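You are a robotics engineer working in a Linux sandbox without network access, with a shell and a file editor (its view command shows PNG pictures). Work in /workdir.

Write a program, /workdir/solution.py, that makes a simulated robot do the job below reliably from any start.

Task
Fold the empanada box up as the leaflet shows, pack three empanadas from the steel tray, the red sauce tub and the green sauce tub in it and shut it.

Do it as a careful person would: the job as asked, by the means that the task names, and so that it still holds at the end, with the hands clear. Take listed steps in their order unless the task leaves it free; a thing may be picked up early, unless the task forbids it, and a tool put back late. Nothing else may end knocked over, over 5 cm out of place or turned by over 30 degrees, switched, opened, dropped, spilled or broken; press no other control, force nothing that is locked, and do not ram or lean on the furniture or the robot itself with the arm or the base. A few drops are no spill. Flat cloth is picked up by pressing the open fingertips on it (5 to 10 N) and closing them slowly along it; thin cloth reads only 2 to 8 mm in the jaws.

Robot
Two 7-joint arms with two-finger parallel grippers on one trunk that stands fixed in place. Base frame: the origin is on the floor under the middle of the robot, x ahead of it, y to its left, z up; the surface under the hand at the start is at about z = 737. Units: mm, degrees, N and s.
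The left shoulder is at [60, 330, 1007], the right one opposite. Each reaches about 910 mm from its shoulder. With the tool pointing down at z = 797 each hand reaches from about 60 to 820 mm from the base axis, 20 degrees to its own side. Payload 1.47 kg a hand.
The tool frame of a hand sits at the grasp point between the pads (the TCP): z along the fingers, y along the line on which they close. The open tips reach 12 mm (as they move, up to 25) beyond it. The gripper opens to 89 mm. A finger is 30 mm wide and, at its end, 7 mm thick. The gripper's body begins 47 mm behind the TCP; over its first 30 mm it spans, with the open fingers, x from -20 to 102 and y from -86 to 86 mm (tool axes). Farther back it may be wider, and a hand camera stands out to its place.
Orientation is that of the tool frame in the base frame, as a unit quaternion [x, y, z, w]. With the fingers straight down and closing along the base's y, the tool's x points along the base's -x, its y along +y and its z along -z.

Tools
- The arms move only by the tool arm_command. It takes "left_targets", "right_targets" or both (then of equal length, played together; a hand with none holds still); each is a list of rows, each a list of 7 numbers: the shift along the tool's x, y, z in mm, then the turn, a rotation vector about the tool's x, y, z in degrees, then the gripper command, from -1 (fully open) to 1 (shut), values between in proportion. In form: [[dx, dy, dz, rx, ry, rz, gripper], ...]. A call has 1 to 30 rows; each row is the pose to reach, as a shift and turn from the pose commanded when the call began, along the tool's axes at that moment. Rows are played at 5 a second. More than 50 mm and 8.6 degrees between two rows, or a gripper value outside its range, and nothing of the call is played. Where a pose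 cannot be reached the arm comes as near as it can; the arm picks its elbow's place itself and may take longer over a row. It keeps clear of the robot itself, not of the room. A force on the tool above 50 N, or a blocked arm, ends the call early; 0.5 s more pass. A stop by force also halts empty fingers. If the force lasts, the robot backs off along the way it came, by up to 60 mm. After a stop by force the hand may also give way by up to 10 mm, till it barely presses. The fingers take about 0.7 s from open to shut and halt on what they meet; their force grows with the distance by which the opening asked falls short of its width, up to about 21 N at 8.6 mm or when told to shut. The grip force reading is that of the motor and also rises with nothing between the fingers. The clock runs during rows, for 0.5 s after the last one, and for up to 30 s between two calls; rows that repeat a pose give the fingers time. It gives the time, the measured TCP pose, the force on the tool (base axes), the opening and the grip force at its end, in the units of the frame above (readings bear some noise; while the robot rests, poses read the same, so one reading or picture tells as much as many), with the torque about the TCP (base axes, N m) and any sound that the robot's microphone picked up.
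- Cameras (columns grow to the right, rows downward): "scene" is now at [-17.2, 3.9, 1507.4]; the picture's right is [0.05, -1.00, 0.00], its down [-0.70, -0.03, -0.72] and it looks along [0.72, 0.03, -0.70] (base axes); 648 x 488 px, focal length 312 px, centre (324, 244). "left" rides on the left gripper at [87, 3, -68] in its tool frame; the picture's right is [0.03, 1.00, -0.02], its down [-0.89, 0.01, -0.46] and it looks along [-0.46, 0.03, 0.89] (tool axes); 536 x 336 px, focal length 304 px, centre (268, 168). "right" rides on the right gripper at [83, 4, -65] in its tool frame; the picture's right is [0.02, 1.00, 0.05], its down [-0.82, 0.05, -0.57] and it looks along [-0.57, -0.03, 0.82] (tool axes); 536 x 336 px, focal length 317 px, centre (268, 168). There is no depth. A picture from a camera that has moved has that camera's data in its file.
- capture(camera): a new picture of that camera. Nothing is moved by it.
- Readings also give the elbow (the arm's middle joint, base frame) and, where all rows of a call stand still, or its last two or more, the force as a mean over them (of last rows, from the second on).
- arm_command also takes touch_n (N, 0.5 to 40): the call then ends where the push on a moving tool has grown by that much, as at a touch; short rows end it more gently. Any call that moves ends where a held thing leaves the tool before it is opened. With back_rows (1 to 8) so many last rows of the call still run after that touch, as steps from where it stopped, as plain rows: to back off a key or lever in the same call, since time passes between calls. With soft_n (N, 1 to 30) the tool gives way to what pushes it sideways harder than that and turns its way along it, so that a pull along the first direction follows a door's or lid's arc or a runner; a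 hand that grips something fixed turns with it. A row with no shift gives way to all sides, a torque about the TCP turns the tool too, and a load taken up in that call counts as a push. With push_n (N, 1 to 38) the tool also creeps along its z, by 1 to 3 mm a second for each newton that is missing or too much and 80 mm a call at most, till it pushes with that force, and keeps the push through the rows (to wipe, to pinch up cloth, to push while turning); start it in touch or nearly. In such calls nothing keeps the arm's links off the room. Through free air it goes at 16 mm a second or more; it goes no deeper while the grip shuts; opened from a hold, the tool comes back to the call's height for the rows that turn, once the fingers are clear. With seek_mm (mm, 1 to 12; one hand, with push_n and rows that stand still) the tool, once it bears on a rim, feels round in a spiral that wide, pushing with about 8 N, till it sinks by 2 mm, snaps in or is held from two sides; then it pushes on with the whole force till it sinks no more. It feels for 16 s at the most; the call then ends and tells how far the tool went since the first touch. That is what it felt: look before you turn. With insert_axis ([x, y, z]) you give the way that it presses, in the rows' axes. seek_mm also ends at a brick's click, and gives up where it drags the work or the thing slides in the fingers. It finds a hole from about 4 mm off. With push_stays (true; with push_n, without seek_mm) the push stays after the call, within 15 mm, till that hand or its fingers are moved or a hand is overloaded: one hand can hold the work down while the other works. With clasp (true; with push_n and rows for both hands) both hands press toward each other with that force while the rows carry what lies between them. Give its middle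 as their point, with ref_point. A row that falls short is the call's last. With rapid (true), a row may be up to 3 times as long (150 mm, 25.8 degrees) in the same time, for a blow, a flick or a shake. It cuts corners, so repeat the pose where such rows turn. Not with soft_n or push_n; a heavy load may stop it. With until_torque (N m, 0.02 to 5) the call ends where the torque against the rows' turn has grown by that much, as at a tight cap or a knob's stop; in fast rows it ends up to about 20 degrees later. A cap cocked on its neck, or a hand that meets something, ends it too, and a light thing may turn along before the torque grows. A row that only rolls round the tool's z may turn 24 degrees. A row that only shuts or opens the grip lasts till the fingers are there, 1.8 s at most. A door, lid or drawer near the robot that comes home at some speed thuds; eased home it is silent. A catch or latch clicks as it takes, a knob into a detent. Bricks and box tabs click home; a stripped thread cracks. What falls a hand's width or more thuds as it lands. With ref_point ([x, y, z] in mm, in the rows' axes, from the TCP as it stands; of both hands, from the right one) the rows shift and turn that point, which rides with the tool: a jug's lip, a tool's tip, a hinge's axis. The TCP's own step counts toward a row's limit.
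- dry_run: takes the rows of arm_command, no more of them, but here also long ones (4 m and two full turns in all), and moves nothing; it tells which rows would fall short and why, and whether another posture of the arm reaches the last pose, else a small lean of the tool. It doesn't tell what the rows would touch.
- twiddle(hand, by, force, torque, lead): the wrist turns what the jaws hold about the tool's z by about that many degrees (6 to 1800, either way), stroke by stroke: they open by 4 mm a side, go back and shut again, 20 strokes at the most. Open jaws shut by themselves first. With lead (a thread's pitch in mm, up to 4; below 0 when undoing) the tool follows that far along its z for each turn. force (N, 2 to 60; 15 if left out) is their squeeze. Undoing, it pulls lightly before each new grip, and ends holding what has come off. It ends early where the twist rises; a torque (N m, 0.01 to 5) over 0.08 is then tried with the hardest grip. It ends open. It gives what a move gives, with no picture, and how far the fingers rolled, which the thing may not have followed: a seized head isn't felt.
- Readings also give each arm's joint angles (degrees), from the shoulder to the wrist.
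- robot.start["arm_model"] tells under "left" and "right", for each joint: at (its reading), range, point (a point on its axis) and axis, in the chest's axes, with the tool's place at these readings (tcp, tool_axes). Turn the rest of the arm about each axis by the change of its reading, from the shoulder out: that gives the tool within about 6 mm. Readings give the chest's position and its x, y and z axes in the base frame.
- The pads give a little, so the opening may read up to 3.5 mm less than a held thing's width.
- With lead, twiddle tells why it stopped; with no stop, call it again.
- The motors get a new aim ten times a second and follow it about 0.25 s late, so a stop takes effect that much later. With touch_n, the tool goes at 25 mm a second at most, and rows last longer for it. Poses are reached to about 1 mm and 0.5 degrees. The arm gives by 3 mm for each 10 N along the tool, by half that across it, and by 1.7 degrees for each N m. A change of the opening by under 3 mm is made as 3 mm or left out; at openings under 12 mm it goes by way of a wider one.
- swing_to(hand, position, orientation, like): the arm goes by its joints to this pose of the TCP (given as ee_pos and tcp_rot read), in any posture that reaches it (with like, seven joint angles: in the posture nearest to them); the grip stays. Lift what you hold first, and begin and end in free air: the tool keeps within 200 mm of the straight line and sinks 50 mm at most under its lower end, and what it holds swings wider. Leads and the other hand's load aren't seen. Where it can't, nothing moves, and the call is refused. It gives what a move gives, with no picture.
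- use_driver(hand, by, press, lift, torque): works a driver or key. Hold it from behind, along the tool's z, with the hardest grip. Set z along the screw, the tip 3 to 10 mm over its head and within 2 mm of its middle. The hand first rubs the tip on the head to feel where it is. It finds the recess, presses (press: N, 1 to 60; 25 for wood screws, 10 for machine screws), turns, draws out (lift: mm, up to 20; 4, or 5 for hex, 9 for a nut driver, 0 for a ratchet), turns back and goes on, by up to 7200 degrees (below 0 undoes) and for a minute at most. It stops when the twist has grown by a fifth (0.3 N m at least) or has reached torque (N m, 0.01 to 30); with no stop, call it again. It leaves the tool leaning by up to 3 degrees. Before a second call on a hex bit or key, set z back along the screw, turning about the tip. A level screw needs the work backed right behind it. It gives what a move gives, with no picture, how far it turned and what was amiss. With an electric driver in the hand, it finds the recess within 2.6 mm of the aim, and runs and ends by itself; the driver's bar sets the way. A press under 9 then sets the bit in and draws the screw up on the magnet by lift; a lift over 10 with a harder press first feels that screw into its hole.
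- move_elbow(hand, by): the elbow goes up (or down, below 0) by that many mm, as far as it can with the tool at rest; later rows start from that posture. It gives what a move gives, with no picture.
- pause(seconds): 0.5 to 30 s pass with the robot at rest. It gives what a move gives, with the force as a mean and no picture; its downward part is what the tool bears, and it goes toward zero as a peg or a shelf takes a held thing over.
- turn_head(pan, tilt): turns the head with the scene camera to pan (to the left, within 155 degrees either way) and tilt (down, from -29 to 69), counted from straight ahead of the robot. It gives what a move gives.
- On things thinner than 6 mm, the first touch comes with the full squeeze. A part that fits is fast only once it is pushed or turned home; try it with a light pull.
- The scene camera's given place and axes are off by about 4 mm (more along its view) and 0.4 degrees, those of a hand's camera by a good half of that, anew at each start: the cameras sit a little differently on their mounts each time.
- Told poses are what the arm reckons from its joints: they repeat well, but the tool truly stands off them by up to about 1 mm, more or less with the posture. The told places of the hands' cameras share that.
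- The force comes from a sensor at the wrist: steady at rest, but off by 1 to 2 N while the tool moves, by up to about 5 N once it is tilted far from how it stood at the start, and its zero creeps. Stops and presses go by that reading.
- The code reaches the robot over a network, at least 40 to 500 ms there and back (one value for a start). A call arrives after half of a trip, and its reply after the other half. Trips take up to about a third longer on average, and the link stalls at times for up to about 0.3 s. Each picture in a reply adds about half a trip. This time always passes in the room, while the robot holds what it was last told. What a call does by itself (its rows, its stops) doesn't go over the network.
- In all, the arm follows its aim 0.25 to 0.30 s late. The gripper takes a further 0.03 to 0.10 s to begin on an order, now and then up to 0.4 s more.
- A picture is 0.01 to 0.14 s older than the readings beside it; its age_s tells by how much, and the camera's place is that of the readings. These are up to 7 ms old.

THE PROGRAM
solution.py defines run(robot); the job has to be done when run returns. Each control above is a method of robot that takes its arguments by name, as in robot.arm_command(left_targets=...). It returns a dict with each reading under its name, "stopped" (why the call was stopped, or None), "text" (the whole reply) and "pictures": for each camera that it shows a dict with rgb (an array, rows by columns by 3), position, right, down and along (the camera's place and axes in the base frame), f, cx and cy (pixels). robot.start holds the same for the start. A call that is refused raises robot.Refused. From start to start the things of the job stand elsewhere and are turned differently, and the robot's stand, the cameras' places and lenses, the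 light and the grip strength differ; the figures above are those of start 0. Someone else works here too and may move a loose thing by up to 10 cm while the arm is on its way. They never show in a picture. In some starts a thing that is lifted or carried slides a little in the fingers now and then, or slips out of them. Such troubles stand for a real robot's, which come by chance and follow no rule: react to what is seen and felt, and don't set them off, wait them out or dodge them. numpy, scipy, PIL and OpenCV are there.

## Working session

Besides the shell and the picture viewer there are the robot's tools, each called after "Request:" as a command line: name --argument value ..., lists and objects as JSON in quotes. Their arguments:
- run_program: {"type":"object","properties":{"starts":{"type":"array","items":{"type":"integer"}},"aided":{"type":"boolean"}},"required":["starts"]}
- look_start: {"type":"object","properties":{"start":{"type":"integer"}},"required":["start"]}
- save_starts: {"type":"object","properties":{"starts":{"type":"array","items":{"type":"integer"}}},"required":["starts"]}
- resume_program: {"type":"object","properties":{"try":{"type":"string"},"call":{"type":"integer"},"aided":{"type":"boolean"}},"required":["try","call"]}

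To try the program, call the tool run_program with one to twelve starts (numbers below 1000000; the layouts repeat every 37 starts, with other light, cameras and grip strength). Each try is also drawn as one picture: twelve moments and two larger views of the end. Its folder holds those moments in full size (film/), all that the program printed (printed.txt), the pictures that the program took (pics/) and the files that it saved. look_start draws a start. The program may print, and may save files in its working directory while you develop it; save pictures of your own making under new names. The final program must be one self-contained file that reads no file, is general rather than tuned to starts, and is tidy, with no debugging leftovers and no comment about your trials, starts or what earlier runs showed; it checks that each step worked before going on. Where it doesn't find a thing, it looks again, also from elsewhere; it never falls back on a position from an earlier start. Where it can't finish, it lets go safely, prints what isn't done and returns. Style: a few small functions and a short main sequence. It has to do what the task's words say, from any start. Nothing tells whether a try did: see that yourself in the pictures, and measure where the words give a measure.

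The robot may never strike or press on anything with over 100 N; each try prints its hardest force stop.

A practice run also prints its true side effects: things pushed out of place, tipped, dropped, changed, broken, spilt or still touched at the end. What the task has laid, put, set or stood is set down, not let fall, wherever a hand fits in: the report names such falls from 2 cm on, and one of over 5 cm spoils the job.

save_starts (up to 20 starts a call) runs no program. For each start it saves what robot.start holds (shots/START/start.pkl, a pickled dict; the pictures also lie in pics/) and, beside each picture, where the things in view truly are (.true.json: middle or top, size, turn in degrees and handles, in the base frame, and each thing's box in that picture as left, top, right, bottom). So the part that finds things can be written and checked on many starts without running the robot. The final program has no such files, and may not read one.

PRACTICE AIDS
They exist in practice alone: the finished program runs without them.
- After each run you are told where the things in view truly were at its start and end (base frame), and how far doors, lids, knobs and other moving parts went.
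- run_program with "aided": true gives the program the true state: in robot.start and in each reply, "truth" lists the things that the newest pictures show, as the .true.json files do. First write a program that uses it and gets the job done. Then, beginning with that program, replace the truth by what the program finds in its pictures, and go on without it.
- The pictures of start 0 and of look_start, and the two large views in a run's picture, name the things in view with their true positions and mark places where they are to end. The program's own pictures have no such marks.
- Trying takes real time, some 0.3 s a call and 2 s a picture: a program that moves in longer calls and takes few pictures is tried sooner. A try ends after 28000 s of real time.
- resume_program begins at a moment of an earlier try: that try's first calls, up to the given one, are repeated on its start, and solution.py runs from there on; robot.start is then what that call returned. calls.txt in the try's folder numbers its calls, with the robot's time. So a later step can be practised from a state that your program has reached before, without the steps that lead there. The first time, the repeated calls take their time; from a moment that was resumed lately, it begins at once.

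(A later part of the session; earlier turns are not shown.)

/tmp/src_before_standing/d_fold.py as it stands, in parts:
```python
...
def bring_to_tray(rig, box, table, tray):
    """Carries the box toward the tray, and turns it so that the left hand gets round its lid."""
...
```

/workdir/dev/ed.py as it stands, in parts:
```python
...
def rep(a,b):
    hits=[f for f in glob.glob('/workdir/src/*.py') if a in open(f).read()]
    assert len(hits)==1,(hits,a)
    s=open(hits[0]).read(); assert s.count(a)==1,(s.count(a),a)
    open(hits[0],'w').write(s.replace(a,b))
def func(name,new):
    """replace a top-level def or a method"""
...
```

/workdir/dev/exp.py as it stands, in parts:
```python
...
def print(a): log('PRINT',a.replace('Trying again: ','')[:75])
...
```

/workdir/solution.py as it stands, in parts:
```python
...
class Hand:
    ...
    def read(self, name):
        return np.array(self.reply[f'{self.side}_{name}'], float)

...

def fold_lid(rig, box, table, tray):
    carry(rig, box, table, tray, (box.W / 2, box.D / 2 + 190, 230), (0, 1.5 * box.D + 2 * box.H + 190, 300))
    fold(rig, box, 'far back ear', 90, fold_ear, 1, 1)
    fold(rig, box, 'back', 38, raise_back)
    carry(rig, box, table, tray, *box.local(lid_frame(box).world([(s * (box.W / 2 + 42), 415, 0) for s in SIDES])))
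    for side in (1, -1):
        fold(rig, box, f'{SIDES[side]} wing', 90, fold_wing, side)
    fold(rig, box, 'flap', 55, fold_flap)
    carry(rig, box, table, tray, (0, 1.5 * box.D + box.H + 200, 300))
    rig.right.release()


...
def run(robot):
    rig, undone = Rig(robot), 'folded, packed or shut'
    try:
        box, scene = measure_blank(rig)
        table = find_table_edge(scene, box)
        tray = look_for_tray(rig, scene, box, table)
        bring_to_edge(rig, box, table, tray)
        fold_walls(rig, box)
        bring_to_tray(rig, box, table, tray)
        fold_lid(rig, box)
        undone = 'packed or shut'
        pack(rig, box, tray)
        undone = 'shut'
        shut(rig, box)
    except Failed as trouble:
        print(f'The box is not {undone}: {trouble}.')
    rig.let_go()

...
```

```bash
cd /workdir && cat src/c_find.py; cat dev/mk.sh dev/full.py dev/last.sh dev/res.py dev/ed.py
```

```text
# ---------------------------------------------------------------- finding things by their colour

class Map:
    """A picture redrawn from straight above: columns along the base's x, rows along its y."""

    def __init__(self, view, middle, reach, step, white=1.0):
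        self.corner, self.step = middle - vec(reach, reach, 0), step
        cells = np.stack(np.meshgrid(*[np.arange(2 * reach // step)] * 2), -1)
        self.points = self.world(cells)
        pixels = view.project(self.points)
        self.valid = (abs(pixels - view.centre) < view.centre - 1).all(-1)
        red, green, blue = cv2.split((pick(cv2.GaussianBlur(view.rgb, (0, 0), 0.7), pixels) + 8) / white)
        self.light = green * self.valid
        self.yellow, self.red = np.log((red + green) / 2 / blue) * self.valid, np.log(red / green) * self.valid

    def world(self, cells):
        return self.corner + np.insert(np.asarray(cells, float), 2, 0, axis=-1) * self.step

    def cover(self, polygons):
        mask = np.zeros(self.light.shape, np.uint8)
        for corners in polygons:
            cv2.fillPoly(mask, [np.round((corners - self.corner)[:, :2] / self.step).astype(np.int32)], 1)
        return mask

    def match(self, evidence, polygons):
        """The frame in which these polygons, and not their surroundings, cover most of the evidence."""
        size = int(np.linalg.norm(np.vstack(polygons), axis=1).max() / self.step) + 6
        tries = []
        for yaw in range(-90, 90, 3):
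            inside = np.zeros((2 * size + 1,) * 2, np.float32)
            for corners in polygons:
                cv2.fillPoly(inside, [np.round(corners @ rot(Z, yaw)[:2].T / self.step + size).astype(np.int32)], 1)
            around = grow(inside, 20 // self.step) - inside
            score = cv2.filter2D(evidence, -1, inside / inside.sum() - around / around.sum())
            _, best, _, cell = cv2.minMaxLoc(score)
            tries.append((best, yaw, cell))
        best, yaw, cell = max(tries)
        return Frame(self.world(cell), yaw) if best > 0.35 else None


def grow(mask, radius):
    return cv2.dilate(mask, cv2.getStructuringElement(cv2.MORPH_ELLIPSE, (2 * radius + 1,) * 2))


def outline(box):
    return [panel[2] for panel in box.panels().values()]


def find_blank(view):
    """The flat blank, grey on the yellow wood, or None."""
    plan = Map(view, vec(500, 250, TABLE), 650, 5)
    usual = np.median(plan.light[100:-100, 100:-100])
    bright = plan.light > 0.7 * usual
    grey, wood = np.percentile(plan.yellow[70:-70, 70:-70][bright[70:-70, 70:-70]], (15, 80))
    evidence = np.clip(2 * (wood - plan.yellow) / (wood - grey) - 0.5, 0, 1) * bright
    frame = plan.match(evidence, outline(Box((0, 0, 0), 0)))
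    if frame:
        boxes = [Box(frame.origin, frame.yaw, scale) for scale in (0.94, 1, 1.06)]
        scores = [fit(box, [view], dict(PLACE, **SIZE), (30, 25, 20, 15, 10, 6, 4)) for box in boxes]
        return boxes[np.argmax(scores)] if max(scores) > 0.6 else None


def card_colour(view, box):
    """What white looks like to a camera; taken in the shade, where the picture is not burnt out."""
    plan = Map(view, box.origin, 100, 4)
    points = plan.points.reshape(-1, 3)
    colours = pick(view.rgb, view.project(points[view.shows(points)])[None])[0]
    return np.median(colours[colours.sum(1) <= np.percentile(colours.sum(1), 15)], 0) + 8


def find_table_edge(view, box):
    """A frame on the near edge of the table top, with x pointing onto the table."""
    x, y = np.meshgrid(np.arange(150, 520), np.arange(-250, 500, 6))
    tries = []
    for yaw in np.arange(-25, 25, 0.2):
        points = np.stack([x - y * sind(yaw), y * cosd(yaw), np.full(x.shape, box.origin[2])], -1)
        light = pick(view.lab[..., 0], view.project(points))
        rise = np.sqrt(np.maximum(light[:, 6:] - light[:, :-6] - 2, 0))
        score = (rise * light[:, 6:] ** 2).mean(0) * (x[0, 3:-3] > PLATFORM + 15)
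        tries.append((score.max(), x[0, 3 + score.argmax()], yaw))
    _, x, yaw = max(tries)
    return Frame((x, 0, box.origin[2]), yaw)


def find_tray(view, box, table, white):
    """The tray's frame, with x along it: the patch on the table that is neither wood nor box."""
    plan = Map(view, table.world(vec(230, -100, 8)), 480, 3, white)
    depth = table.local(plan.points)[..., 0]
    clear = (depth > 0) & (depth < 520) & (plan.cover(outline(box)) == 0)
    wood = np.percentile(plan.yellow[clear & plan.valid], 70)
    other = np.clip(3 * abs(plan.yellow / wood - 1) - 1, 0, 1) * clear
    return plan.match(other, [TRAY_CORNERS * 0.92])


class Item(Frame):
    """An empanada, with y toward its crimped rim, or a tub; the origin is under its middle."""

    def __init__(self, kind, origin, yaw, length, width):
        super().__init__(origin, yaw)
        self.kind, self.length, self.width = kind, length, width

    def rim(self):
        turn = np.arange(0, 360, 10)
        x, y = cosd(turn), sind(turn)
        if self.kind == 'empanada':
            y = np.where(y > 0, 1.8, 0.2) * y - 0.8
        return self.world(np.column_stack([x * self.length / 2, y * self.width / 2, 0 * x]))


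def blobs(plan, mask, core):
    """Outlines of the mask's patches, parted where they touch; core is their least half width."""
    seeds = cv2.distanceTransform(mask.astype(np.uint8), cv2.DIST_L2, 5) * plan.step > core
    labels = cv2.distanceTransformWithLabels((~seeds).astype(np.uint8), cv2.DIST_L2, 5)[1]
    for label in np.unique(labels[seeds]):
        patch = (mask & (labels == label)).astype(np.uint8)
        yield max(cv2.findContours(patch, cv2.RETR_EXTERNAL, cv2.CHAIN_APPROX_NONE)[0], key=len)[:, 0]


def half_moons(plan, mask):
    for cells in blobs(plan, mask, 15):
        m = cv2.moments(cells)
        frame = Frame(plan.world((m['m10'] / m['m00'], m['m01'] / m['m00'])) - 8 * Z,
                      heading((m['mu20'] - m['mu02'], 2 * m['mu11'])) / 2)
        rim = frame.local(plan.world(cells) - 8 * Z)
        (length, width, _), middle = np.ptp(rim, axis=0), (rim.min(0) + rim.max(0)) / 2
        flipped = rim[abs(rim[:, 0] - middle[0]) > 0.43 * length, 1].mean() > 0
        if 75 < length < 130 and 40 < width < 75 and m['m00'] > 0.65 * length * width:
            yield Item('empanada', frame.world(middle + (1.3 if flipped else -1.3) * Y), frame.yaw + 180 * flipped, length, width - 1.3)


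def find_empanadas(view, floor, white):
    plan = Map(view, floor + 8 * Z, 330, 1, white)
    golden = (plan.yellow + plan.red) * (plan.red > 0) * (plan.red < 0.7)
    return max((list(half_moons(plan, golden > level)) for level in (0.42, 0.55, 0.32, 0.7)), key=len)


def find_tubs(view, floor, white):
    """Tubs show from above as a disc of colour in a white ring."""
    plan = Map(view, floor + TUB_HEIGHT * Z, 330, 1, white)
    for kind, mask in (('red tub', plan.red > 0.5), ('green tub', (plan.red < -0.12) & (plan.yellow > 0.2))):
        for cells in blobs(plan, mask, 10):
            cell, radius = cv2.minEnclosingCircle(cells)
            ring = (cell + 1.22 * (cells - cell))[None]
            pale = (abs(pick(plan.red, ring)) < 0.2) & (pick(plan.light, ring) > 0.4)
            if radius < 22 and cv2.contourArea(cells) > 2.3 * radius ** 2 and pale.mean() > 0.7:
                size = (2 * radius + 1) / 0.68
                yield Item(kind, plan.world(cell) - TUB_HEIGHT * Z, 0, size, size)


# ---------------------------------------------------------------- looking

def look_for_blank(rig):
    """The blank and the head camera's picture of it."""
    for hand in rig.hands:
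        hand.park()
    for pan, tilt in ((14, 52), (30, 48), (-5, 56)):
        rig.robot.turn_head(pan=pan, tilt=tilt)
        view = rig.view('scene')
        box = find_blank(view)
        if box:
            return box, view
    raise Failed('the blank was not found')


def measure_blank(rig):
    """Measures the blank from several sides, which also shows how the cameras sit on their mounts."""
    for _ in range(3):
        box, scene = look_for_blank(rig)
        views = [scene]
        for hand, spots in ((rig.right, ((-60, 340, 0), (-100, 230, -50), (-100, 230, 50))),
                            (rig.left, ((130, 360, 0), (60, 300, -70), (0, 260, 70)))):
            for y, distance, turn in spots:
                with suppress(Failed):
                    hand.hover(box.world(y * Y), distance, turn)
                views.append(rig.view(hand.side))
            rig.right.park()
        corner = tip(0, -HALF_FINGER)
        rig.left.travel(box.pose(vec(0, box.D, 30), upright(-Y, 20, Y), 0, corner), TABLE + 120)
        rig.left.touch_down(55)
        box.origin = scene.locate(scene.project(box.origin), (rig.left.p + rig.left.R @ corner)[2] - CARD)
        fit(box, [scene], dict(PLACE, **SIZE))
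        if fit(box, views, dict(PLACE, **SIZE), mounts=list(rig.error.values())) > 0.85:
            rig.white = {view.name: card_colour(view, box) for view in (scene, views[1], views[4])}
            return box, scene
        for error in rig.error.values():
            error[:] = 0
    raise Failed('the pictures of the blank did not agree')


def look_for_tray(rig, view, box, table):
    for pan in (-15, -30, 0, None):
        tray = find_tray(view, box, table, rig.white['scene'])
        if tray:
            return tray
        if pan is not None:
            pan_before, tilt = rig.robot.pause(seconds=0.5)['head pan, tilt']
            rig.robot.turn_head(pan=pan, tilt=tilt)
            view = rig.view('scene')
            rig.robot.turn_head(pan=pan_before, tilt=tilt)
    raise Failed('the tray was not found')


def survey(rig, hand, box, y=0.0, distance=310, creases=()):
    """Finds the box again from above its point at y; the named creases may stand at any angle."""
    with suppress(Failed):
        hand.hover(box.world(vec(20, y, 0)), distance)
    views = [rig.view(hand.side), rig.view('scene')]
    fit(box, views, PLACE, (25, 18, 12, 8, 5))
    for name in creases:
        swing(box, views, name)
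    bent = {name: 6 if name in creases else 3 for name, angle in box.angle.items()
            if angle and name not in LINKED['front']}
    return fit(box, views, dict(PLACE, **bent))


#!/bin/bash
# build an experiment: sources + debug + stdin
cd /workdir; cat src/[a-y]_*.py dev/dbg.py dev/exp.py - > solution.py; python3 -m py_compile solution.py
_bte=bring_to_edge
def bring_to_edge(rig,box,table,tray):
    rig.robot.ref=box
    log('box %.1f %.1f %.1f z%.1f'%(box.W,box.D,box.H,box.origin[2]),'table',table.origin[0],round(table.yaw,1),'tray',fm(tray.origin),tray.yaw)
    WORLD.update(table=(table.origin,table.yaw),tray=(tray.origin,tray.yaw))
    _bte(rig,box,table,tray)
def main(robot,rig): _run(robot); robot.look('end')
#!/bin/bash
for d in $(ls -d /workdir/runs/*/ | sort -V | tail -${1:-1}); do echo $d; cat $d/log.txt; done
# usage: res.py RUN CALL < body ; builds solution.py that restores the state of that survey
import sys,pickle,subprocess,numpy as np,textwrap,re
exec(open('/workdir/dev/off.py').read())
run,call=sys.argv[1],int(sys.argv[2]); S=[]
with open(f'/workdir/runs/{run}/surveys.pkl','rb') as f:
    while True:
        try: S.append(pickle.load(f))
        except EOFError: break
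s=[x for x in S if x['n']<=call][-1]; s.pop('truth'); s.pop('args')
code=f'''
def main(robot,rig):
    s=pickle.loads({pickle.dumps(s)!r})
    box=Box((0,0,0),0); box.__dict__.update(s['after']); rig.error.update(s['error']); rig.white=s['white']; robot.ref=box; robot.n=robot.__dict__.get('n',0)+{call}
    for h,(a,b,c,d) in zip(rig.hands,s['holds']): h.holds,h.gap,h.lens,h.squint=a,b,c,d
    left,right=rig.hands; WORLD.update(s.get('world',{{}})); table,tray=[Frame(*WORLD[k]) if k in WORLD else None for k in('table','tray')]
'''+textwrap.indent(sys.stdin.read(),'    ')
subprocess.run('/workdir/dev/mk.sh',input=code,text=True)
import glob
def rep(a,b):
    hits=[f for f in glob.glob('/workdir/src/*.py') if a in open(f).read()]
    assert len(hits)==1,(hits,a)
    s=open(hits[0]).read(); assert s.count(a)==1,(s.count(a),a)
    open(hits[0],'w').write(s.replace(a,b))
def func(name,new):
    """replace a top-level def or a method"""
    import re
    for f in glob.glob('/workdir/src/*.py'):
        s=open(f).read(); m=re.search(r'^( *)def %s\('%name,s,re.M)
        if m:
            ind=len(m[1]); e=re.search(r'\n\n* {0,%d}\S'%ind,s[m.start():])
            end=m.start()+e.start() if e else len(s.rstrip('\n'))
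            open(f,'w').write(s[:m.start()]+new.strip('\n')+s[end:]); return
    raise KeyError(name)
```

```bash
cd /workdir && cat dev/dbg.py dev/exp.py dev/off.py; python3 - <<'E'
exec(open('dev/ed.py').read())
rep("""        bring_to_tray(rig, box, table, tray)
        fold_lid(rig, box)
""","""        fold_lid(rig, box, table, tray)
""")
E
cat > dev/names.py <<'E'
# crude undefined-name / call-arity check
import ast,builtins,sys,symtable
src=open(sys.argv[1] if len(sys.argv)>1 else '/workdir/solution.py').read()
top=symtable.symtable(src,'s','exec'); known={s.get_name() for s in top.get_symbols() if s.is_assigned() or s.is_imported() or s.is_namespace()}|set(dir(builtins))
used=set()
def walk(t):
    for s in t.get_symbols():
        if s.is_referenced() and (s.is_global() or t is top):
            used.add(s.get_name())
            if s.get_name() not in known: print('UNDEFINED',s.get_name(),'in',t.get_name())
    for c in t.get_children(): walk(c)
walk(top)
tree=ast.parse(src); defs={}
for n in tree.body:
    if isinstance(n,ast.FunctionDef): defs.setdefault(n.name,n)
for n in ast.walk(tree):
    if isinstance(n,ast.Call) and isinstance(n.func,ast.Name) and n.func.id in defs and not any(isinstance(a,ast.Starred) for a in n.args):
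        a=defs[n.func.id].args; k=len(n.args)+len(n.keywords)
        if k<len(a.args)-len(a.defaults) or (not a.vararg and len(n.args)>len(a.args)): print('ARITY',n.func.id,'line',n.lineno)
if len(sys.argv)>2: print('unused',sorted(known-set(dir(builtins))-used))
E
sed -i 's/python3 -m py_compile solution.py/python3 -m py_compile solution.py; python3 dev\/names.py/' dev/mk.sh; dev/mk.sh < dev/full.py
```

```text
# ======== development only
np.set_printoptions(precision=1,suppress=True,linewidth=200)
def log(*a):
    with open('log.txt','a') as f: f.write(' '.join(map(str,a))+'\n')
def fm(v): return ','.join('%.1f'%x for x in np.ravel(v))
class Spy:
    def __init__(s,robot):
        s.r=robot; s.start=robot.start; s.Refused=robot.Refused; s.truth={}; s.seen={}; s.verbose=False; s.ref=Frame((0,0,0),0); s.t=0; s.items=[]
        s.take(robot.start)
    def take(s,r):
        s.t=r.get('t',s.t)
        its=[t for t in r.get('truth') or [] if t['name'] in('empanada','sauce tub')]
        if its: s.items=its
        for t in r.get('truth') or []:
            s.truth[t['name'].replace('empanada box','').strip() or 'box']=t
    def news(s):
        o=[]
        for n,t in sorted(s.truth.items()):
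            x=None
            if 'now' in t: x='%s=%d'%(''.join(w[0] for w in n.split()),round(t['now'])); s.seen.setdefault(n,x.split('=')[0]+'=0')
            if n=='box': x='box(%d,%d,%d)y%.0f t%s'%(*t['centre'],t['yaw'],t['tilt'])
            if x and s.seen.get(n)!=x: o.append(x); s.seen[n]=x
        return ' '.join(o)
    def note(s,*a): log('%.0f'%s.t,*a,s.news())
    def __getattr__(s,name):
        f=getattr(s.r,name)
        def g(**kw):
            r=f(**kw); s.take(r); s.n=s.__dict__.get('n',0)+1
            if name=='capture':
                import pickle
                with open('caps.pkl','ab') as fh: pickle.dump((s.n,s.__dict__.get('tag',''),{**s.__dict__.get('last',s.start),**r}),fh)
            if 'left_ee_pos' in r: s.last=r
            extra={k:v for k,v in r.items() if not k.startswith(('left','right','chest','head','stop')) and k not in('t','text','truth','pictures','taken','heard')}
            extra={k:v for k,v in extra.items() if not re.search(r'up to \d N',k)}
            st=r.get('stopped') or ''
            for w in ('thud','crack'):
                if w in r.get('text',''): i=r['text'].index(w); log('SOUND',r['text'][max(0,i-30):i+30].replace('\n','|'))
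            if 'as much as was asked' in st: st='TOUCH'
            if name=='arm_command' and (s.verbose or extra or st not in('','TOUCH')):
                for h in('left','right'):
                    if h+'_targets' in kw:
                        F=np.array(r[h+'_wrist_force'])@s.ref.axes
                        s.note('#%d'%s.n,h[0],fm(s.ref.local(r[h+'_ee_pos'])),'F',fm(F),'g%.0f'%r[h+'_finger_gap'],st[11:75],*extra)
            elif extra and name not in('dry_run','capture'): s.note(name,extra)
            return r
        return g
    def look(s,tag=''):
        s.capture(camera='scene'); x=s.news()
        if x or tag: log('%.0f #%d look'%(s.t,s.n),tag,x)
    def true_frame(s):
        t=s.truth['box']; yaw=t['yaw']
        return vec(*t['centre'][:2],t['foot_top_z'][0]),yaw
NAMES={'left side':'near side','right side':'far side','left front ear':'near front ear','right front ear':'far front ear','left back ear':'near back ear','right back ear':'far back ear','front wall':'front','wall top':'top','inner wall':'inner','back wall':'back','lid':'lid','left lid wing':'near wing','right lid wing':'far wing','lid flap':'flap'}
def short(n): return ''.join(w[0] for w in n.split()) if ' ' in n else n
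import pickle,copy,traceback,builtins
def print(a): log('PRINT',a.replace('Trying again: ','')[:75])
CHEAT=False; WORLD={}
_survey=survey
def survey(rig,hand,box,*a,**k):
    r=rig.robot; before=copy.deepcopy(box.__dict__); r.truth={}; n0=r.__dict__.get('n',0)
    try: q=_survey(rig,hand,box,*a,**k)
    finally:
        with open('surveys.pkl','ab') as f: pickle.dump(dict(n0=n0,n=r.n,before=before,after=copy.deepcopy(box.__dict__),args=a,world=WORLD,error=rig.error,white=rig.white,truth=r.truth,holds=[(h.holds,h.gap,h.lens,h.squint) for h in rig.hands]),f)
    o='%.0f #%d survey q%.2f'%(r.t,r.n,q or 0); T={NAMES[n]:t['now'] for n,t in r.truth.items() if n in NAMES}
    if 'box' in r.truth:
        p,yaw=r.true_frame(); d=box.local(p); o+=' at(%d,%d,%.0f) err(%.1f,%.1f,%.1f)'%(*p[:2],yaw,*d[:2],yaw-box.yaw)+(' TILT%s'%r.truth['box']['tilt'] if r.truth['box']['tilt'] else '')
        if CHEAT and np.linalg.norm(d[:2])>4: box.origin[:2]=p[:2]; box.yaw=yaw; o+=' CHEAT'
    for n,v in box.angle.items():
        t=T.get(n)
        if n in('top','inner'): continue
        if (n in('back','lid') and t is not None and abs(t-r.seen.get(n+'.',0))>3) or (len(a)>2 and n in a[2][:1] and (n in('lid','back') or abs(v-before['angle'][n])>5)) or (t is not None and abs(t-v)>7.5):
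            o+=' %s=%.0f/%s'%(short(n),v,'?' if t is None else round(t))
            if t is not None: r.seen[n+'.']=t
            if CHEAT and t is not None and abs(t-v)>8: box.angle[n]=t; o+='CHEAT'
    if '=' in o or q<.7 or 'box' in r.truth and (np.linalg.norm(d[:2])>2.5 or np.linalg.norm(p-r.seen.get('at',0))>6): log(o)
    if 'box' in r.truth: r.seen['at']=p
    return q
_take=take
def take(right,item,R,room):
    r=right.robot; t=min(r.items,key=lambda i:np.linalg.norm(i['centre']-item.origin)) if r.items else None
    n=r.n
    try: x=_take(right,item,R,room)
    except Failed:
        log('#%d take'%n,item.kind,'room',fm(room),t and 'err '+fm(item.local(t['centre'])[:2])+' w%.1f'%(item.width-t['size'][1]),'tip',fm(item.local(right.p+right.R@tip(right.opening()))),right.opening()-item.width,(right.reply['stopped'] or '')[:20],fm(right.read('wrist_force'))); raise
    r.__dict__.setdefault('pinches',[]).append('%.0fN'%right.read('grip_force')); return x
_pinch=Hand.pinch
def pinch(s,*a):
    try: _pinch(s,*a)
    finally: s.robot.__dict__.setdefault('pinches',[]).append(round(s.opening(),1))
Hand.pinch=pinch
_arrive=Hand.arrive
def arrive(s,reply,w,pushed):
    why=_arrive(s,reply,w,pushed)
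    if why=='it fell short':
        p,R=s.measured(); r=s.robot
        log('#%d SHORT'%r.n,s.side,'>'.join(f.name for f in traceback.extract_stack()[-6:-2]),'aim',w[0].round(),'off',(p-w[0]).round(),np.linalg.norm(rotvec(R.T@w[1])).round(),'J',s.read('joint angles').round(),'wrist %d'%np.linalg.norm(w[0]-247*w[1][:,2]-SHOULDER[s.side]))
    return why
Hand.arrive=arrive
_run=run
def run(robot):
    robot=Spy(robot); rig=None
    if not all(k in (robot.start.get('pictures') or {}) for k in SHOULDER):
        robot.start=dict(robot.pause(seconds=.5)); robot.start['pictures']={k:robot.capture(camera=k)['pictures'][k] for k in SHOULDER}
    try: rig=Rig(robot); main(robot,rig)
    except Exception as e:
        log('#%d FAIL'%robot.n,' > '.join('%s:%d'%(f.name,f.lineno) for f in traceback.extract_tb(e.__traceback__)[1:]),repr(e)[:260])
        for h in rig.hands: log(h.side,h.p.round(),'J',h.read('joint angles').round(),'F',h.read('wrist_force')); robot.capture(camera=h.side)
        robot.look('end')
    log('pinches',*robot.__dict__.get('pinches',[]))
def trace(robot,k=4):
    """moves in short calls and looks after each"""
    robot.verbose=True; _m=Hand.move
    def move(s,*w,step=40.,turn=8.,**o):
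        if o or not robot.verbose: return _m(s,*w,step=step,turn=turn,**o)
        todo=list(s.steps(w,step,turn))
        for i in range(0,len(todo),k): _m(s,*todo[i:i+k],step=50,turn=8.5); robot.look()
    Hand.move=move
# offline helpers
import glob,pickle,sys,time
for f in sorted(glob.glob('/workdir/src/[a-y]_*.py')): exec(compile(open(f).read(),f,'exec'))
np.set_printoptions(precision=1,suppress=True,linewidth=220)
def caps(run):
    o=[]
    with open(f'/workdir/runs/{run}/caps.pkl','rb') as f:
        while True:
            try: o.append(pickle.load(f))
            except EOFError: return o
def tru(r): return {t['name'].replace('empanada box','').strip() or 'box':t for t in r.get('truth') or []}
def montage(ims,cols,out='/workdir/pics/a.png',scale=1):
    h=max(i.shape[0] for i in ims); w=max(i.shape[1] for i in ims)
    ims=[np.pad(i if i.ndim==3 else np.dstack([i]*3),((0,h-i.shape[0]),(0,w-i.shape[1]),(0,0))) for i in ims]
    while len(ims)%cols: ims.append(ims[0]*0)
    m=np.vstack([np.hstack(ims[i:i+cols]) for i in range(0,len(ims),cols)])[...,::-1].astype('u1')
    cv2.imwrite(out,cv2.resize(m,None,fx=scale,fy=scale,interpolation=cv2.INTER_AREA))
def view_of(r,err):
    k=list(r['pictures'])[0]; p=r['pictures'][k]
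    if 'left_ee_pos' not in r:
        r=dict(r)
        for h in SHOULDER:
            q,R=SHOULDER[h]*vec(1,1.8,1)+vec(260,0,110),upright(X)
            if h==k: side=unit(np.cross(Z,p['right'])*-1); side=unit(np.cross(Z,p['right'])); R=upright(side,20,-side); q=p['position']-R@vec(85,2,-67)
            r.update({h+'_ee_pos':q,h+'_tcp_rot':Rotation.from_matrix(R).as_quat(),h+'_finger_gap':89,h+'_elbow':SHOULDER[h]*vec(-1,1.31,1.25)})
    return View(p,k,err[k],dict(left=r,right=r))
def views_of(C,err): return [view_of(r,err) for n,t,r in C]
def errs(): return {k:np.zeros(6) for k in('scene','left','right')}
def draw(box,v,z=2,crop=True):
    im=cv2.resize(v.rgb,None,fx=z,fy=z,interpolation=cv2.INTER_CUBIC).clip(0,255).astype('u1'); e=Edges(box,v); P=box.panels()
    at=v.project(e.points(P)); f,a,w=e.search(P,2); m=abs(((at-f)*a).sum(1))
    for p,s,ww,mm in zip(at,e.seen,w,m):
        if s: cv2.circle(im,tuple(int(x) for x in (p*z-.5)*16),int(16*1.3),(0,160,0) if ww>.4 and mm<1.5 else (255,0,0),-1,cv2.LINE_AA,4)
    if crop and v.name=='scene':
        c=(at.mean(0)*z).astype(int); x0=max(0,c[0]-int(134*z)); y0=max(0,c[1]-int(84*z)); im=im[y0:y0+int(168*z),x0:x0+int(268*z)]
    return im
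```

Request:
run_program --starts '[3,5,8]' --aided true

```text
start 3: the program ran to its end; ended at 528 s after 224 calls; force stops 0; side effects: none; picture: runs/067_start3/film.png
truly, at the start (base frame, mm): empanada box middle [612.0, 233.0, 735.0], turned -7.0 degrees; empanada middle [523.0, -111.0, 753.0], turned -6.0 degrees; empanada box inside top [612.0, 235.0, 736.0], turned -7.0 degrees; empanada middle [506.0, -247.0, 753.0], turned 175.0 degrees; empanada middle [529.0, -177.0, 753.0], turned -175.0 degrees; sauce tub middle [587.0, -59.0, 753.0], turned -43.0 degrees; sauce tub middle [502.0, -42.0, 753.0], turned 96.0 degrees; empanada box left side middle [469.0, 252.0, 735.0], turned to 0.0 degrees (shut 90.0, open 0.0); empanada box left front ear middle [453.0, 125.0, 735.0], turned to -0.0 degrees (shut 90.0, open 0.0); steel tray middle [522.0, -155.0, 739.0], turned 172.0 degrees; empanada box left back ear middle [486.0, 376.0, 735.0], turned to 0.0 degrees (shut 90.0, open 0.0); empanada box front wall middle [596.0, 108.0, 735.0], turned to -0.0 degrees (shut 90.0, open 0.0); empanada box wall top middle [592.0, 77.0, 735.0], turned to -0.0 degrees (shut 90.0, open 0.0); empanada box inner wall middle [588.0, 47.0, 735.0], turned to -0.0 degrees (shut 90.0, open 0.0); empanada box back wall middle [628.0, 359.0, 735.0], turned to -0.0 degrees (shut 90.0, open 0.0); empanada box left lid wing middle [511.0, 503.0, 735.0], turned to 0.0 degrees (shut 90.0, open 0.0)
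truly, at the end (base frame, mm): empanada box middle [538.0, 116.0, 735.0], turned 5.0 degrees; empanada middle [523.0, -111.0, 753.0], turned -6.0 degrees; empanada box inside top [538.0, 117.0, 736.0], turned 5.0 degrees; empanada middle [506.0, -247.0, 753.0], turned 175.0 degrees; empanada middle [529.0, -178.0, 753.0], turned -175.0 degrees; sauce tub middle [586.0, -60.0, 753.0], turned -43.0 degrees; sauce tub middle [502.0, -42.0, 753.0], turned 96.0 degrees; empanada box lid flap middle [512.0, 440.0, 883.0], turned to 1.0 degrees (shut 90.0, open 0.0); empanada box left lid wing middle [385.0, 335.0, 816.0], turned to 0.0 degrees (shut 90.0, open 0.0); empanada box lid middle [520.0, 343.0, 813.0], turned to 10.9 degrees (shut 90.0, open 0.0)
truly, parts that move: empanada box left side turns from 90 (shut) to 0 (open) degrees: 0 at the start, 0 to 154.2 on the way, 90.4 at the end; empanada box left front ear turns from 90 (shut) to 0 (open) degrees: -0 at the start, -44.9 to 144.2 on the way, 89.6 at the end; empanada box left back ear turns from 90 (shut) to 0 (open) degrees: 0 at the start, -45.1 to 151.7 on the way, 89.6 at the end; empanada box front wall turns from 90 (shut) to 0 (open) degrees: -0 at the start, -9.8 to 90.5 on the way, 89.5 at the end; empanada box wall top turns from 90 (shut) to 0 (open) degrees: -0 at the start, -3.3 to 97.6 on the way, 89.3 at the end; empanada box inner wall turns from 90 (shut) to 0 (open) degrees: -0 at the start, -2.7 to 105.3 on the way, 90 at the end; empanada box back wall turns from 90 (shut) to 0 (open) degrees: -0 at the start, -2.2 to 90.4 on the way, 24.5 at the end; empanada box left lid wing turns from 90 (shut) to 0 (open) degrees: 0 at the start, 0 to 0 on the way, 0 at the end

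start 5: the program ran to its end; ended at 498 s after 233 calls; force stops 0; side effects: none; picture: runs/067_start5/film.png
truly, at the start (base frame, mm): empanada box middle [426.0, 419.0, 734.0], turned -11.0 degrees; empanada middle [517.0, -15.0, 753.0], turned -134.0 degrees; empanada box inside top [426.0, 420.0, 735.0], turned -11.0 degrees; empanada middle [467.0, 32.0, 753.0], turned -128.0 degrees; empanada middle [568.0, -61.0, 753.0], turned -127.0 degrees; sauce tub middle [419.0, 91.0, 753.0], turned 116.0 degrees; sauce tub middle [383.0, 29.0, 753.0], turned -111.0 degrees; steel tray middle [494.0, 5.0, 739.0], turned -130.0 degrees; empanada box front wall middle [403.0, 308.0, 734.0], turned to -0.0 degrees (shut 90.0, open 0.0); empanada box back wall middle [448.0, 529.0, 734.0], turned to -0.0 degrees (shut 90.0, open 0.0); empanada box left side middle [288.0, 447.0, 734.0], turned to 0.0 degrees (shut 90.0, open 0.0); empanada box wall top middle [398.0, 282.0, 734.0], turned to -0.0 degrees (shut 90.0, open 0.0); empanada box right side middle [563.0, 391.0, 734.0], turned to 0.0 degrees (shut 90.0, open 0.0); empanada box inner wall middle [393.0, 256.0, 734.0], turned to -0.0 degrees (shut 90.0, open 0.0); empanada box left front ear middle [265.0, 332.0, 734.0], turned to -0.0 degrees (shut 90.0, open 0.0); empanada box left back ear middle [311.0, 556.0, 734.0], turned to 0.0 degrees (shut 90.0, open 0.0)
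truly, at the end (base frame, mm): empanada box middle [387.0, 245.0, 734.0], turned 48.0 degrees; empanada middle [518.0, -17.0, 753.0], turned -134.0 degrees; empanada box inside top [386.0, 245.0, 735.0], turned 48.0 degrees; empanada middle [468.0, 29.0, 753.0], turned -128.0 degrees; empanada middle [569.0, -63.0, 753.0], turned -127.0 degrees; sauce tub middle [421.0, 78.0, 753.0], turned 116.0 degrees; sauce tub middle [384.0, 26.0, 753.0], turned -111.0 degrees; empanada box right lid wing middle [333.0, 470.0, 824.0], turned to 0.7 degrees (shut 90.0, open 0.0); empanada box lid flap middle [191.0, 421.0, 895.0], turned to 0.7 degrees (shut 90.0, open 0.0); empanada box lid middle [247.0, 371.0, 821.0], turned to 9.6 degrees (shut 90.0, open 0.0); empanada box right back ear middle [383.0, 369.0, 758.0], turned to 88.8 degrees (shut 90.0, open 0.0); empanada box right side middle [464.0, 331.0, 758.0], turned to 90.4 degrees (shut 90.0, open 0.0); empanada box back wall middle [307.0, 317.0, 748.0], turned to 34.9 degrees (shut 90.0, open 0.0)
truly, parts that move: empanada box front wall turns from 90 (shut) to 0 (open) degrees: -0 at the start, -11.9 to 90.5 on the way, 89.5 at the end; empanada box back wall turns from 90 (shut) to 0 (open) degrees: -0 at the start, -1.6 to 90.5 on the way, 34.9 at the end; empanada box left side turns from 90 (shut) to 0 (open) degrees: 0 at the start, 0 to 149.8 on the way, 90.1 at the end; empanada box wall top turns from 90 (shut) to 0 (open) degrees: -0 at the start, -5.2 to 101.7 on the way, 95.4 at the end; empanada box right side turns from 90 (shut) to 0 (open) degrees: 0 at the start, 0 to 144 on the way, 90.4 at the end; empanada box inner wall turns from 90 (shut) to 0 (open) degrees: -0 at the start, -4.5 to 106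 on the way, 83.8 at the end; empanada box left front ear turns from 90 (shut) to 0 (open) degrees: -0 at the start, -27.7 to 146.8 on the way, 89.6 at the end; empanada box left back ear turns from 90 (shut) to 0 (open) degrees: 0 at the start, -27.7 to 152.1 on the way, 89.1 at the end

start 8: the program ran to its end; ended at 485 s after 227 calls; force stops 0; side effects: eb box hangs over the edge; picture: runs/067_start8/film.png
truly, at the start (base frame, mm): empanada box middle [432.0, 319.0, 734.0], turned 19.0 degrees; empanada middle [499.0, -57.0, 751.0], turned -72.0 degrees; empanada box inside top [432.0, 320.0, 735.0], turned 19.0 degrees; empanada middle [440.0, -97.0, 751.0], turned 110.0 degrees; empanada middle [361.0, -97.0, 751.0], turned 124.0 degrees; sauce tub middle [572.0, -132.0, 752.0], turned -146.0 degrees; sauce tub middle [565.0, -18.0, 752.0], turned -107.0 degrees; steel tray middle [469.0, -91.0, 739.0], turned 101.0 degrees; empanada box front wall middle [473.0, 198.0, 734.0], turned to -0.0 degrees (shut 90.0, open 0.0); empanada box right side middle [554.0, 360.0, 734.0], turned to 0.0 degrees (shut 90.0, open 0.0); empanada box wall top middle [483.0, 168.0, 734.0], turned to -0.0 degrees (shut 90.0, open 0.0); empanada box left side middle [310.0, 278.0, 734.0], turned to 0.0 degrees (shut 90.0, open 0.0); empanada box back wall middle [391.0, 441.0, 734.0], turned to -0.0 degrees (shut 90.0, open 0.0); empanada box right front ear middle [594.0, 243.0, 734.0], turned to -0.0 degrees (shut 90.0, open 0.0); empanada box inner wall middle [493.0, 138.0, 734.0], turned to -0.0 degrees (shut 90.0, open 0.0); empanada box left front ear middle [350.0, 160.0, 734.0], turned to -0.0 degrees (shut 90.0, open 0.0)
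truly, at the end (base frame, mm): empanada box middle [302.0, 82.0, 734.0], turned 4.0 degrees; empanada middle [499.0, -58.0, 751.0], turned -72.0 degrees; empanada box inside top [302.0, 83.0, 735.0], turned 4.0 degrees; empanada middle [440.0, -99.0, 751.0], turned 110.0 degrees; empanada middle [361.0, -99.0, 751.0], turned 124.0 degrees; sauce tub middle [573.0, -132.0, 752.0], turned -146.0 degrees; sauce tub middle [565.0, -19.0, 752.0], turned -107.0 degrees; empanada box lid flap middle [276.0, 432.0, 841.0], turned to 0.8 degrees (shut 90.0, open 0.0); empanada box right lid wing middle [403.0, 335.0, 794.0], turned to 0.7 degrees (shut 90.0, open 0.0); empanada box lid middle [284.0, 322.0, 792.0], turned to 4.4 degrees (shut 90.0, open 0.0)
truly, parts that move: empanada box front wall turns from 90 (shut) to 0 (open) degrees: -0 at the start, -9.7 to 90.4 on the way, 89.6 at the end; empanada box right side turns from 90 (shut) to 0 (open) degrees: 0 at the start, -0.2 to 143.9 on the way, 89.8 at the end; empanada box wall top turns from 90 (shut) to 0 (open) degrees: -0 at the start, -3 to 97 on the way, 95.5 at the end; empanada box left side turns from 90 (shut) to 0 (open) degrees: 0 at the start, 0 to 150.8 on the way, 89.8 at the end; empanada box back wall turns from 90 (shut) to 0 (open) degrees: -0 at the start, -4.6 to 90.4 on the way, 19.4 at the end; empanada box right front ear turns from 90 (shut) to 0 (open) degrees: -0 at the start, -3.9 to 147.6 on the way, 89.6 at the end; empanada box inner wall turns from 90 (shut) to 0 (open) degrees: -0 at the start, -2.4 to 101.8 on the way, 83.7 at the end; empanada box left front ear turns from 90 (shut) to 0 (open) degrees: -0 at the start, -29.7 to 148.3 on the way, 89.6 at the end
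```

```bash
cd /workdir && dev/last.sh 3 | cut -c1-190
```

```text
/workdir/runs/067_start3/
box 231.6 196.8 56.2 z734.4 table 351.0 -13.0 tray 525.6,-146.2,742.4 84
105 #49 survey q0.98 at(571,253,-12) err(-0.1,0.1,0.1)
405 #178 survey q0.96 at(529,167,5) err(-0.4,-0.3,-0.2)
501 #212 survey q0.45 at(539,115,5) err(-1.4,-48.9,-2.4) back=95/24
PRINT The box is not folded, packed or shut: the right hand did not get hold of t
527 #224 look end bw=24 box(538,116,735)y5 t0 fw=90 iw=90 lbe=90 ls=90 l=11 lf=1 rbe=89 rs=90 wt=89
pinches 2.2 2.2 2.2 6.5 6.5 0.0
/workdir/runs/067_start5/
box 230.9 175.6 48.6 z732.6 table 291.0 11.6 tray 494.4,5.3,740.6 -39
104 #51 survey q0.93 at(371,381,5) err(0.7,-0.0,0.2)
124 #64 survey q0.95 at(364,383,8) err(0.3,0.2,-0.2)
252 #120 survey q0.94 at(361,384,9) err(0.7,-0.3,0.2) nfe=93/87
309 #144 r -0.2,-76.1,34.6 F -1.3,0.2,1.3 g26 row 8 (right hand): the held thing left the tool; the commanded  box(358,384,734)y9 t0 fw=90 iw=52 lfe=91 ls=90 rbe=-2 rfe=90 rs=90 wt=102
385 #181 survey q0.95 at(369,296,11) err(0.8,-0.5,-0.4)
#206 SHORT right fold>raise_back>block_front>travel aim [395. 160. 777.] off [-1.  4. 14.] 1.0 J [-14.  65.  64. 124.   0.   0.   7.] wrist 483
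PRINT the right hand could not go on: it fell short.
471 #219 survey q0.17 at(371,215,43) err(-7.3,-78.6,30.3) back=89/36 lid=79/10
PRINT The box is not folded, packed or shut: the right hand did not get hold of t
498 #233 look end bw=35 box(387,245,734)y48 t0 iw=84 lbe=89 llw=1 l=10 lf=1 rbe=89 rlw=1 wt=95
pinches 2.1 2.1 2.1 6.5 6.5 0.0
/workdir/runs/067_start8/
box 199.5 197.7 58.3 z732.8 table 226.0 1.0 tray 472.7,-90.0,740.8 12
100 #50 survey q0.93 at(365,357,4) err(0.1,-0.8,-0.1)
118 #63 survey q0.93 at(359,361,2) err(0.5,-0.7,0.1)
375 #178 survey q0.97 at(343,165,-11) err(-0.2,-0.6,-0.1)
#203 SHORT right fold>raise_back>block_front>travel aim [315.  19. 787.] off [ 1.  3. 16.] 1.0 J [ -52.   77.   68.  146. -148.   17.  143.] wrist 274
PRINT the right hand could not go on: it fell short.
#210 SHORT right __exit__>attempt>let_go>park aim [ 388. -559. 1117.] off [ -43.  269. -111.] 31.0 J [-175.   12.  158.  128. -153.  -65.  175.] wrist 536
462 #215 survey q0.12 at(302,82,4) err(-3.6,-88.2,17.7) back=89/19 lid=79/4
PRINT The box is not folded, packed or shut: the right hand did not get hold of t
485 #227 look end bw=19 box(302,82,734)y4 t0 fw=90 iw=84 lbe=89 llw=1 ls=90 l=4 lf=1 rbe=88 rfe=90 rlw=1 rs=90 wt=96
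pinches 1.9 1.9 1.9 6.5 6.5 0.0
```

```bash
cd /workdir && sed -n 172,226p runs/067_start3/calls.txt | cut -c1-170; ls runs/067_start3 runs/067_start3/film
```

```text
172 393.7 s capture
173 399.8 s arm_command
174 401.1 s arm_command
175 403.7 s arm_command
176 404.7 s arm_command
177 405.1 s capture
178 405.5 s capture
179 409.0 s arm_command
180 410.6 s arm_command
181 416.0 s arm_command
182 418.0 s arm_command
183 425.9 s pause
184 428.9 s arm_command
185 430.6 s arm_command
186 434.1 s arm_command
187 435.1 s arm_command
188 435.4 s capture
189 435.9 s capture
190 440.2 s arm_command
191 441.3 s swing_to
192 443.9 s arm_command
193 445.3 s arm_command
194 448.4 s arm_command
195 450.4 s arm_command
196 453.4 s arm_command
197 458.3 s arm_command
198 463.7 s arm_command
199 468.6 s arm_command
200 469.8 s arm_command
201 471.5 s arm_command
202 474.1 s arm_command
203 475.7 s arm_command
204 477.4 s arm_command
205 480.8 s arm_command
206 488.7 s pause
207 493.5 s arm_command
208 496.8 s arm_command
209 499.9 s arm_command
210 500.9 s arm_command
211 501.2 s capture
212 501.7 s capture
213 505.8 s arm_command
214 507.4 s arm_command
215 508.9 s arm_command
216 510.2 s arm_command
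217 512.1 s arm_command
218 513.1 s arm_command
219 514.2 s arm_command
220 517.1 s arm_command
221 518.2 s swing_to
222 523.3 s arm_command
223 527.2 s swing_to
224 527.5 s capture
runs/067_start3:
calls.txt
caps.pkl
film
film.png
log.txt
pics
printed.txt
solution.py
surveys.pkl

runs/067_start3/film:
00_0s.png
01_26s.png
02_64s.png
03_92s.png
04_113s.png
05_162s.png
06_194s.png
07_280s.png
08_335s.png
09_394s.png
10_502s.png
11_528s.png
```

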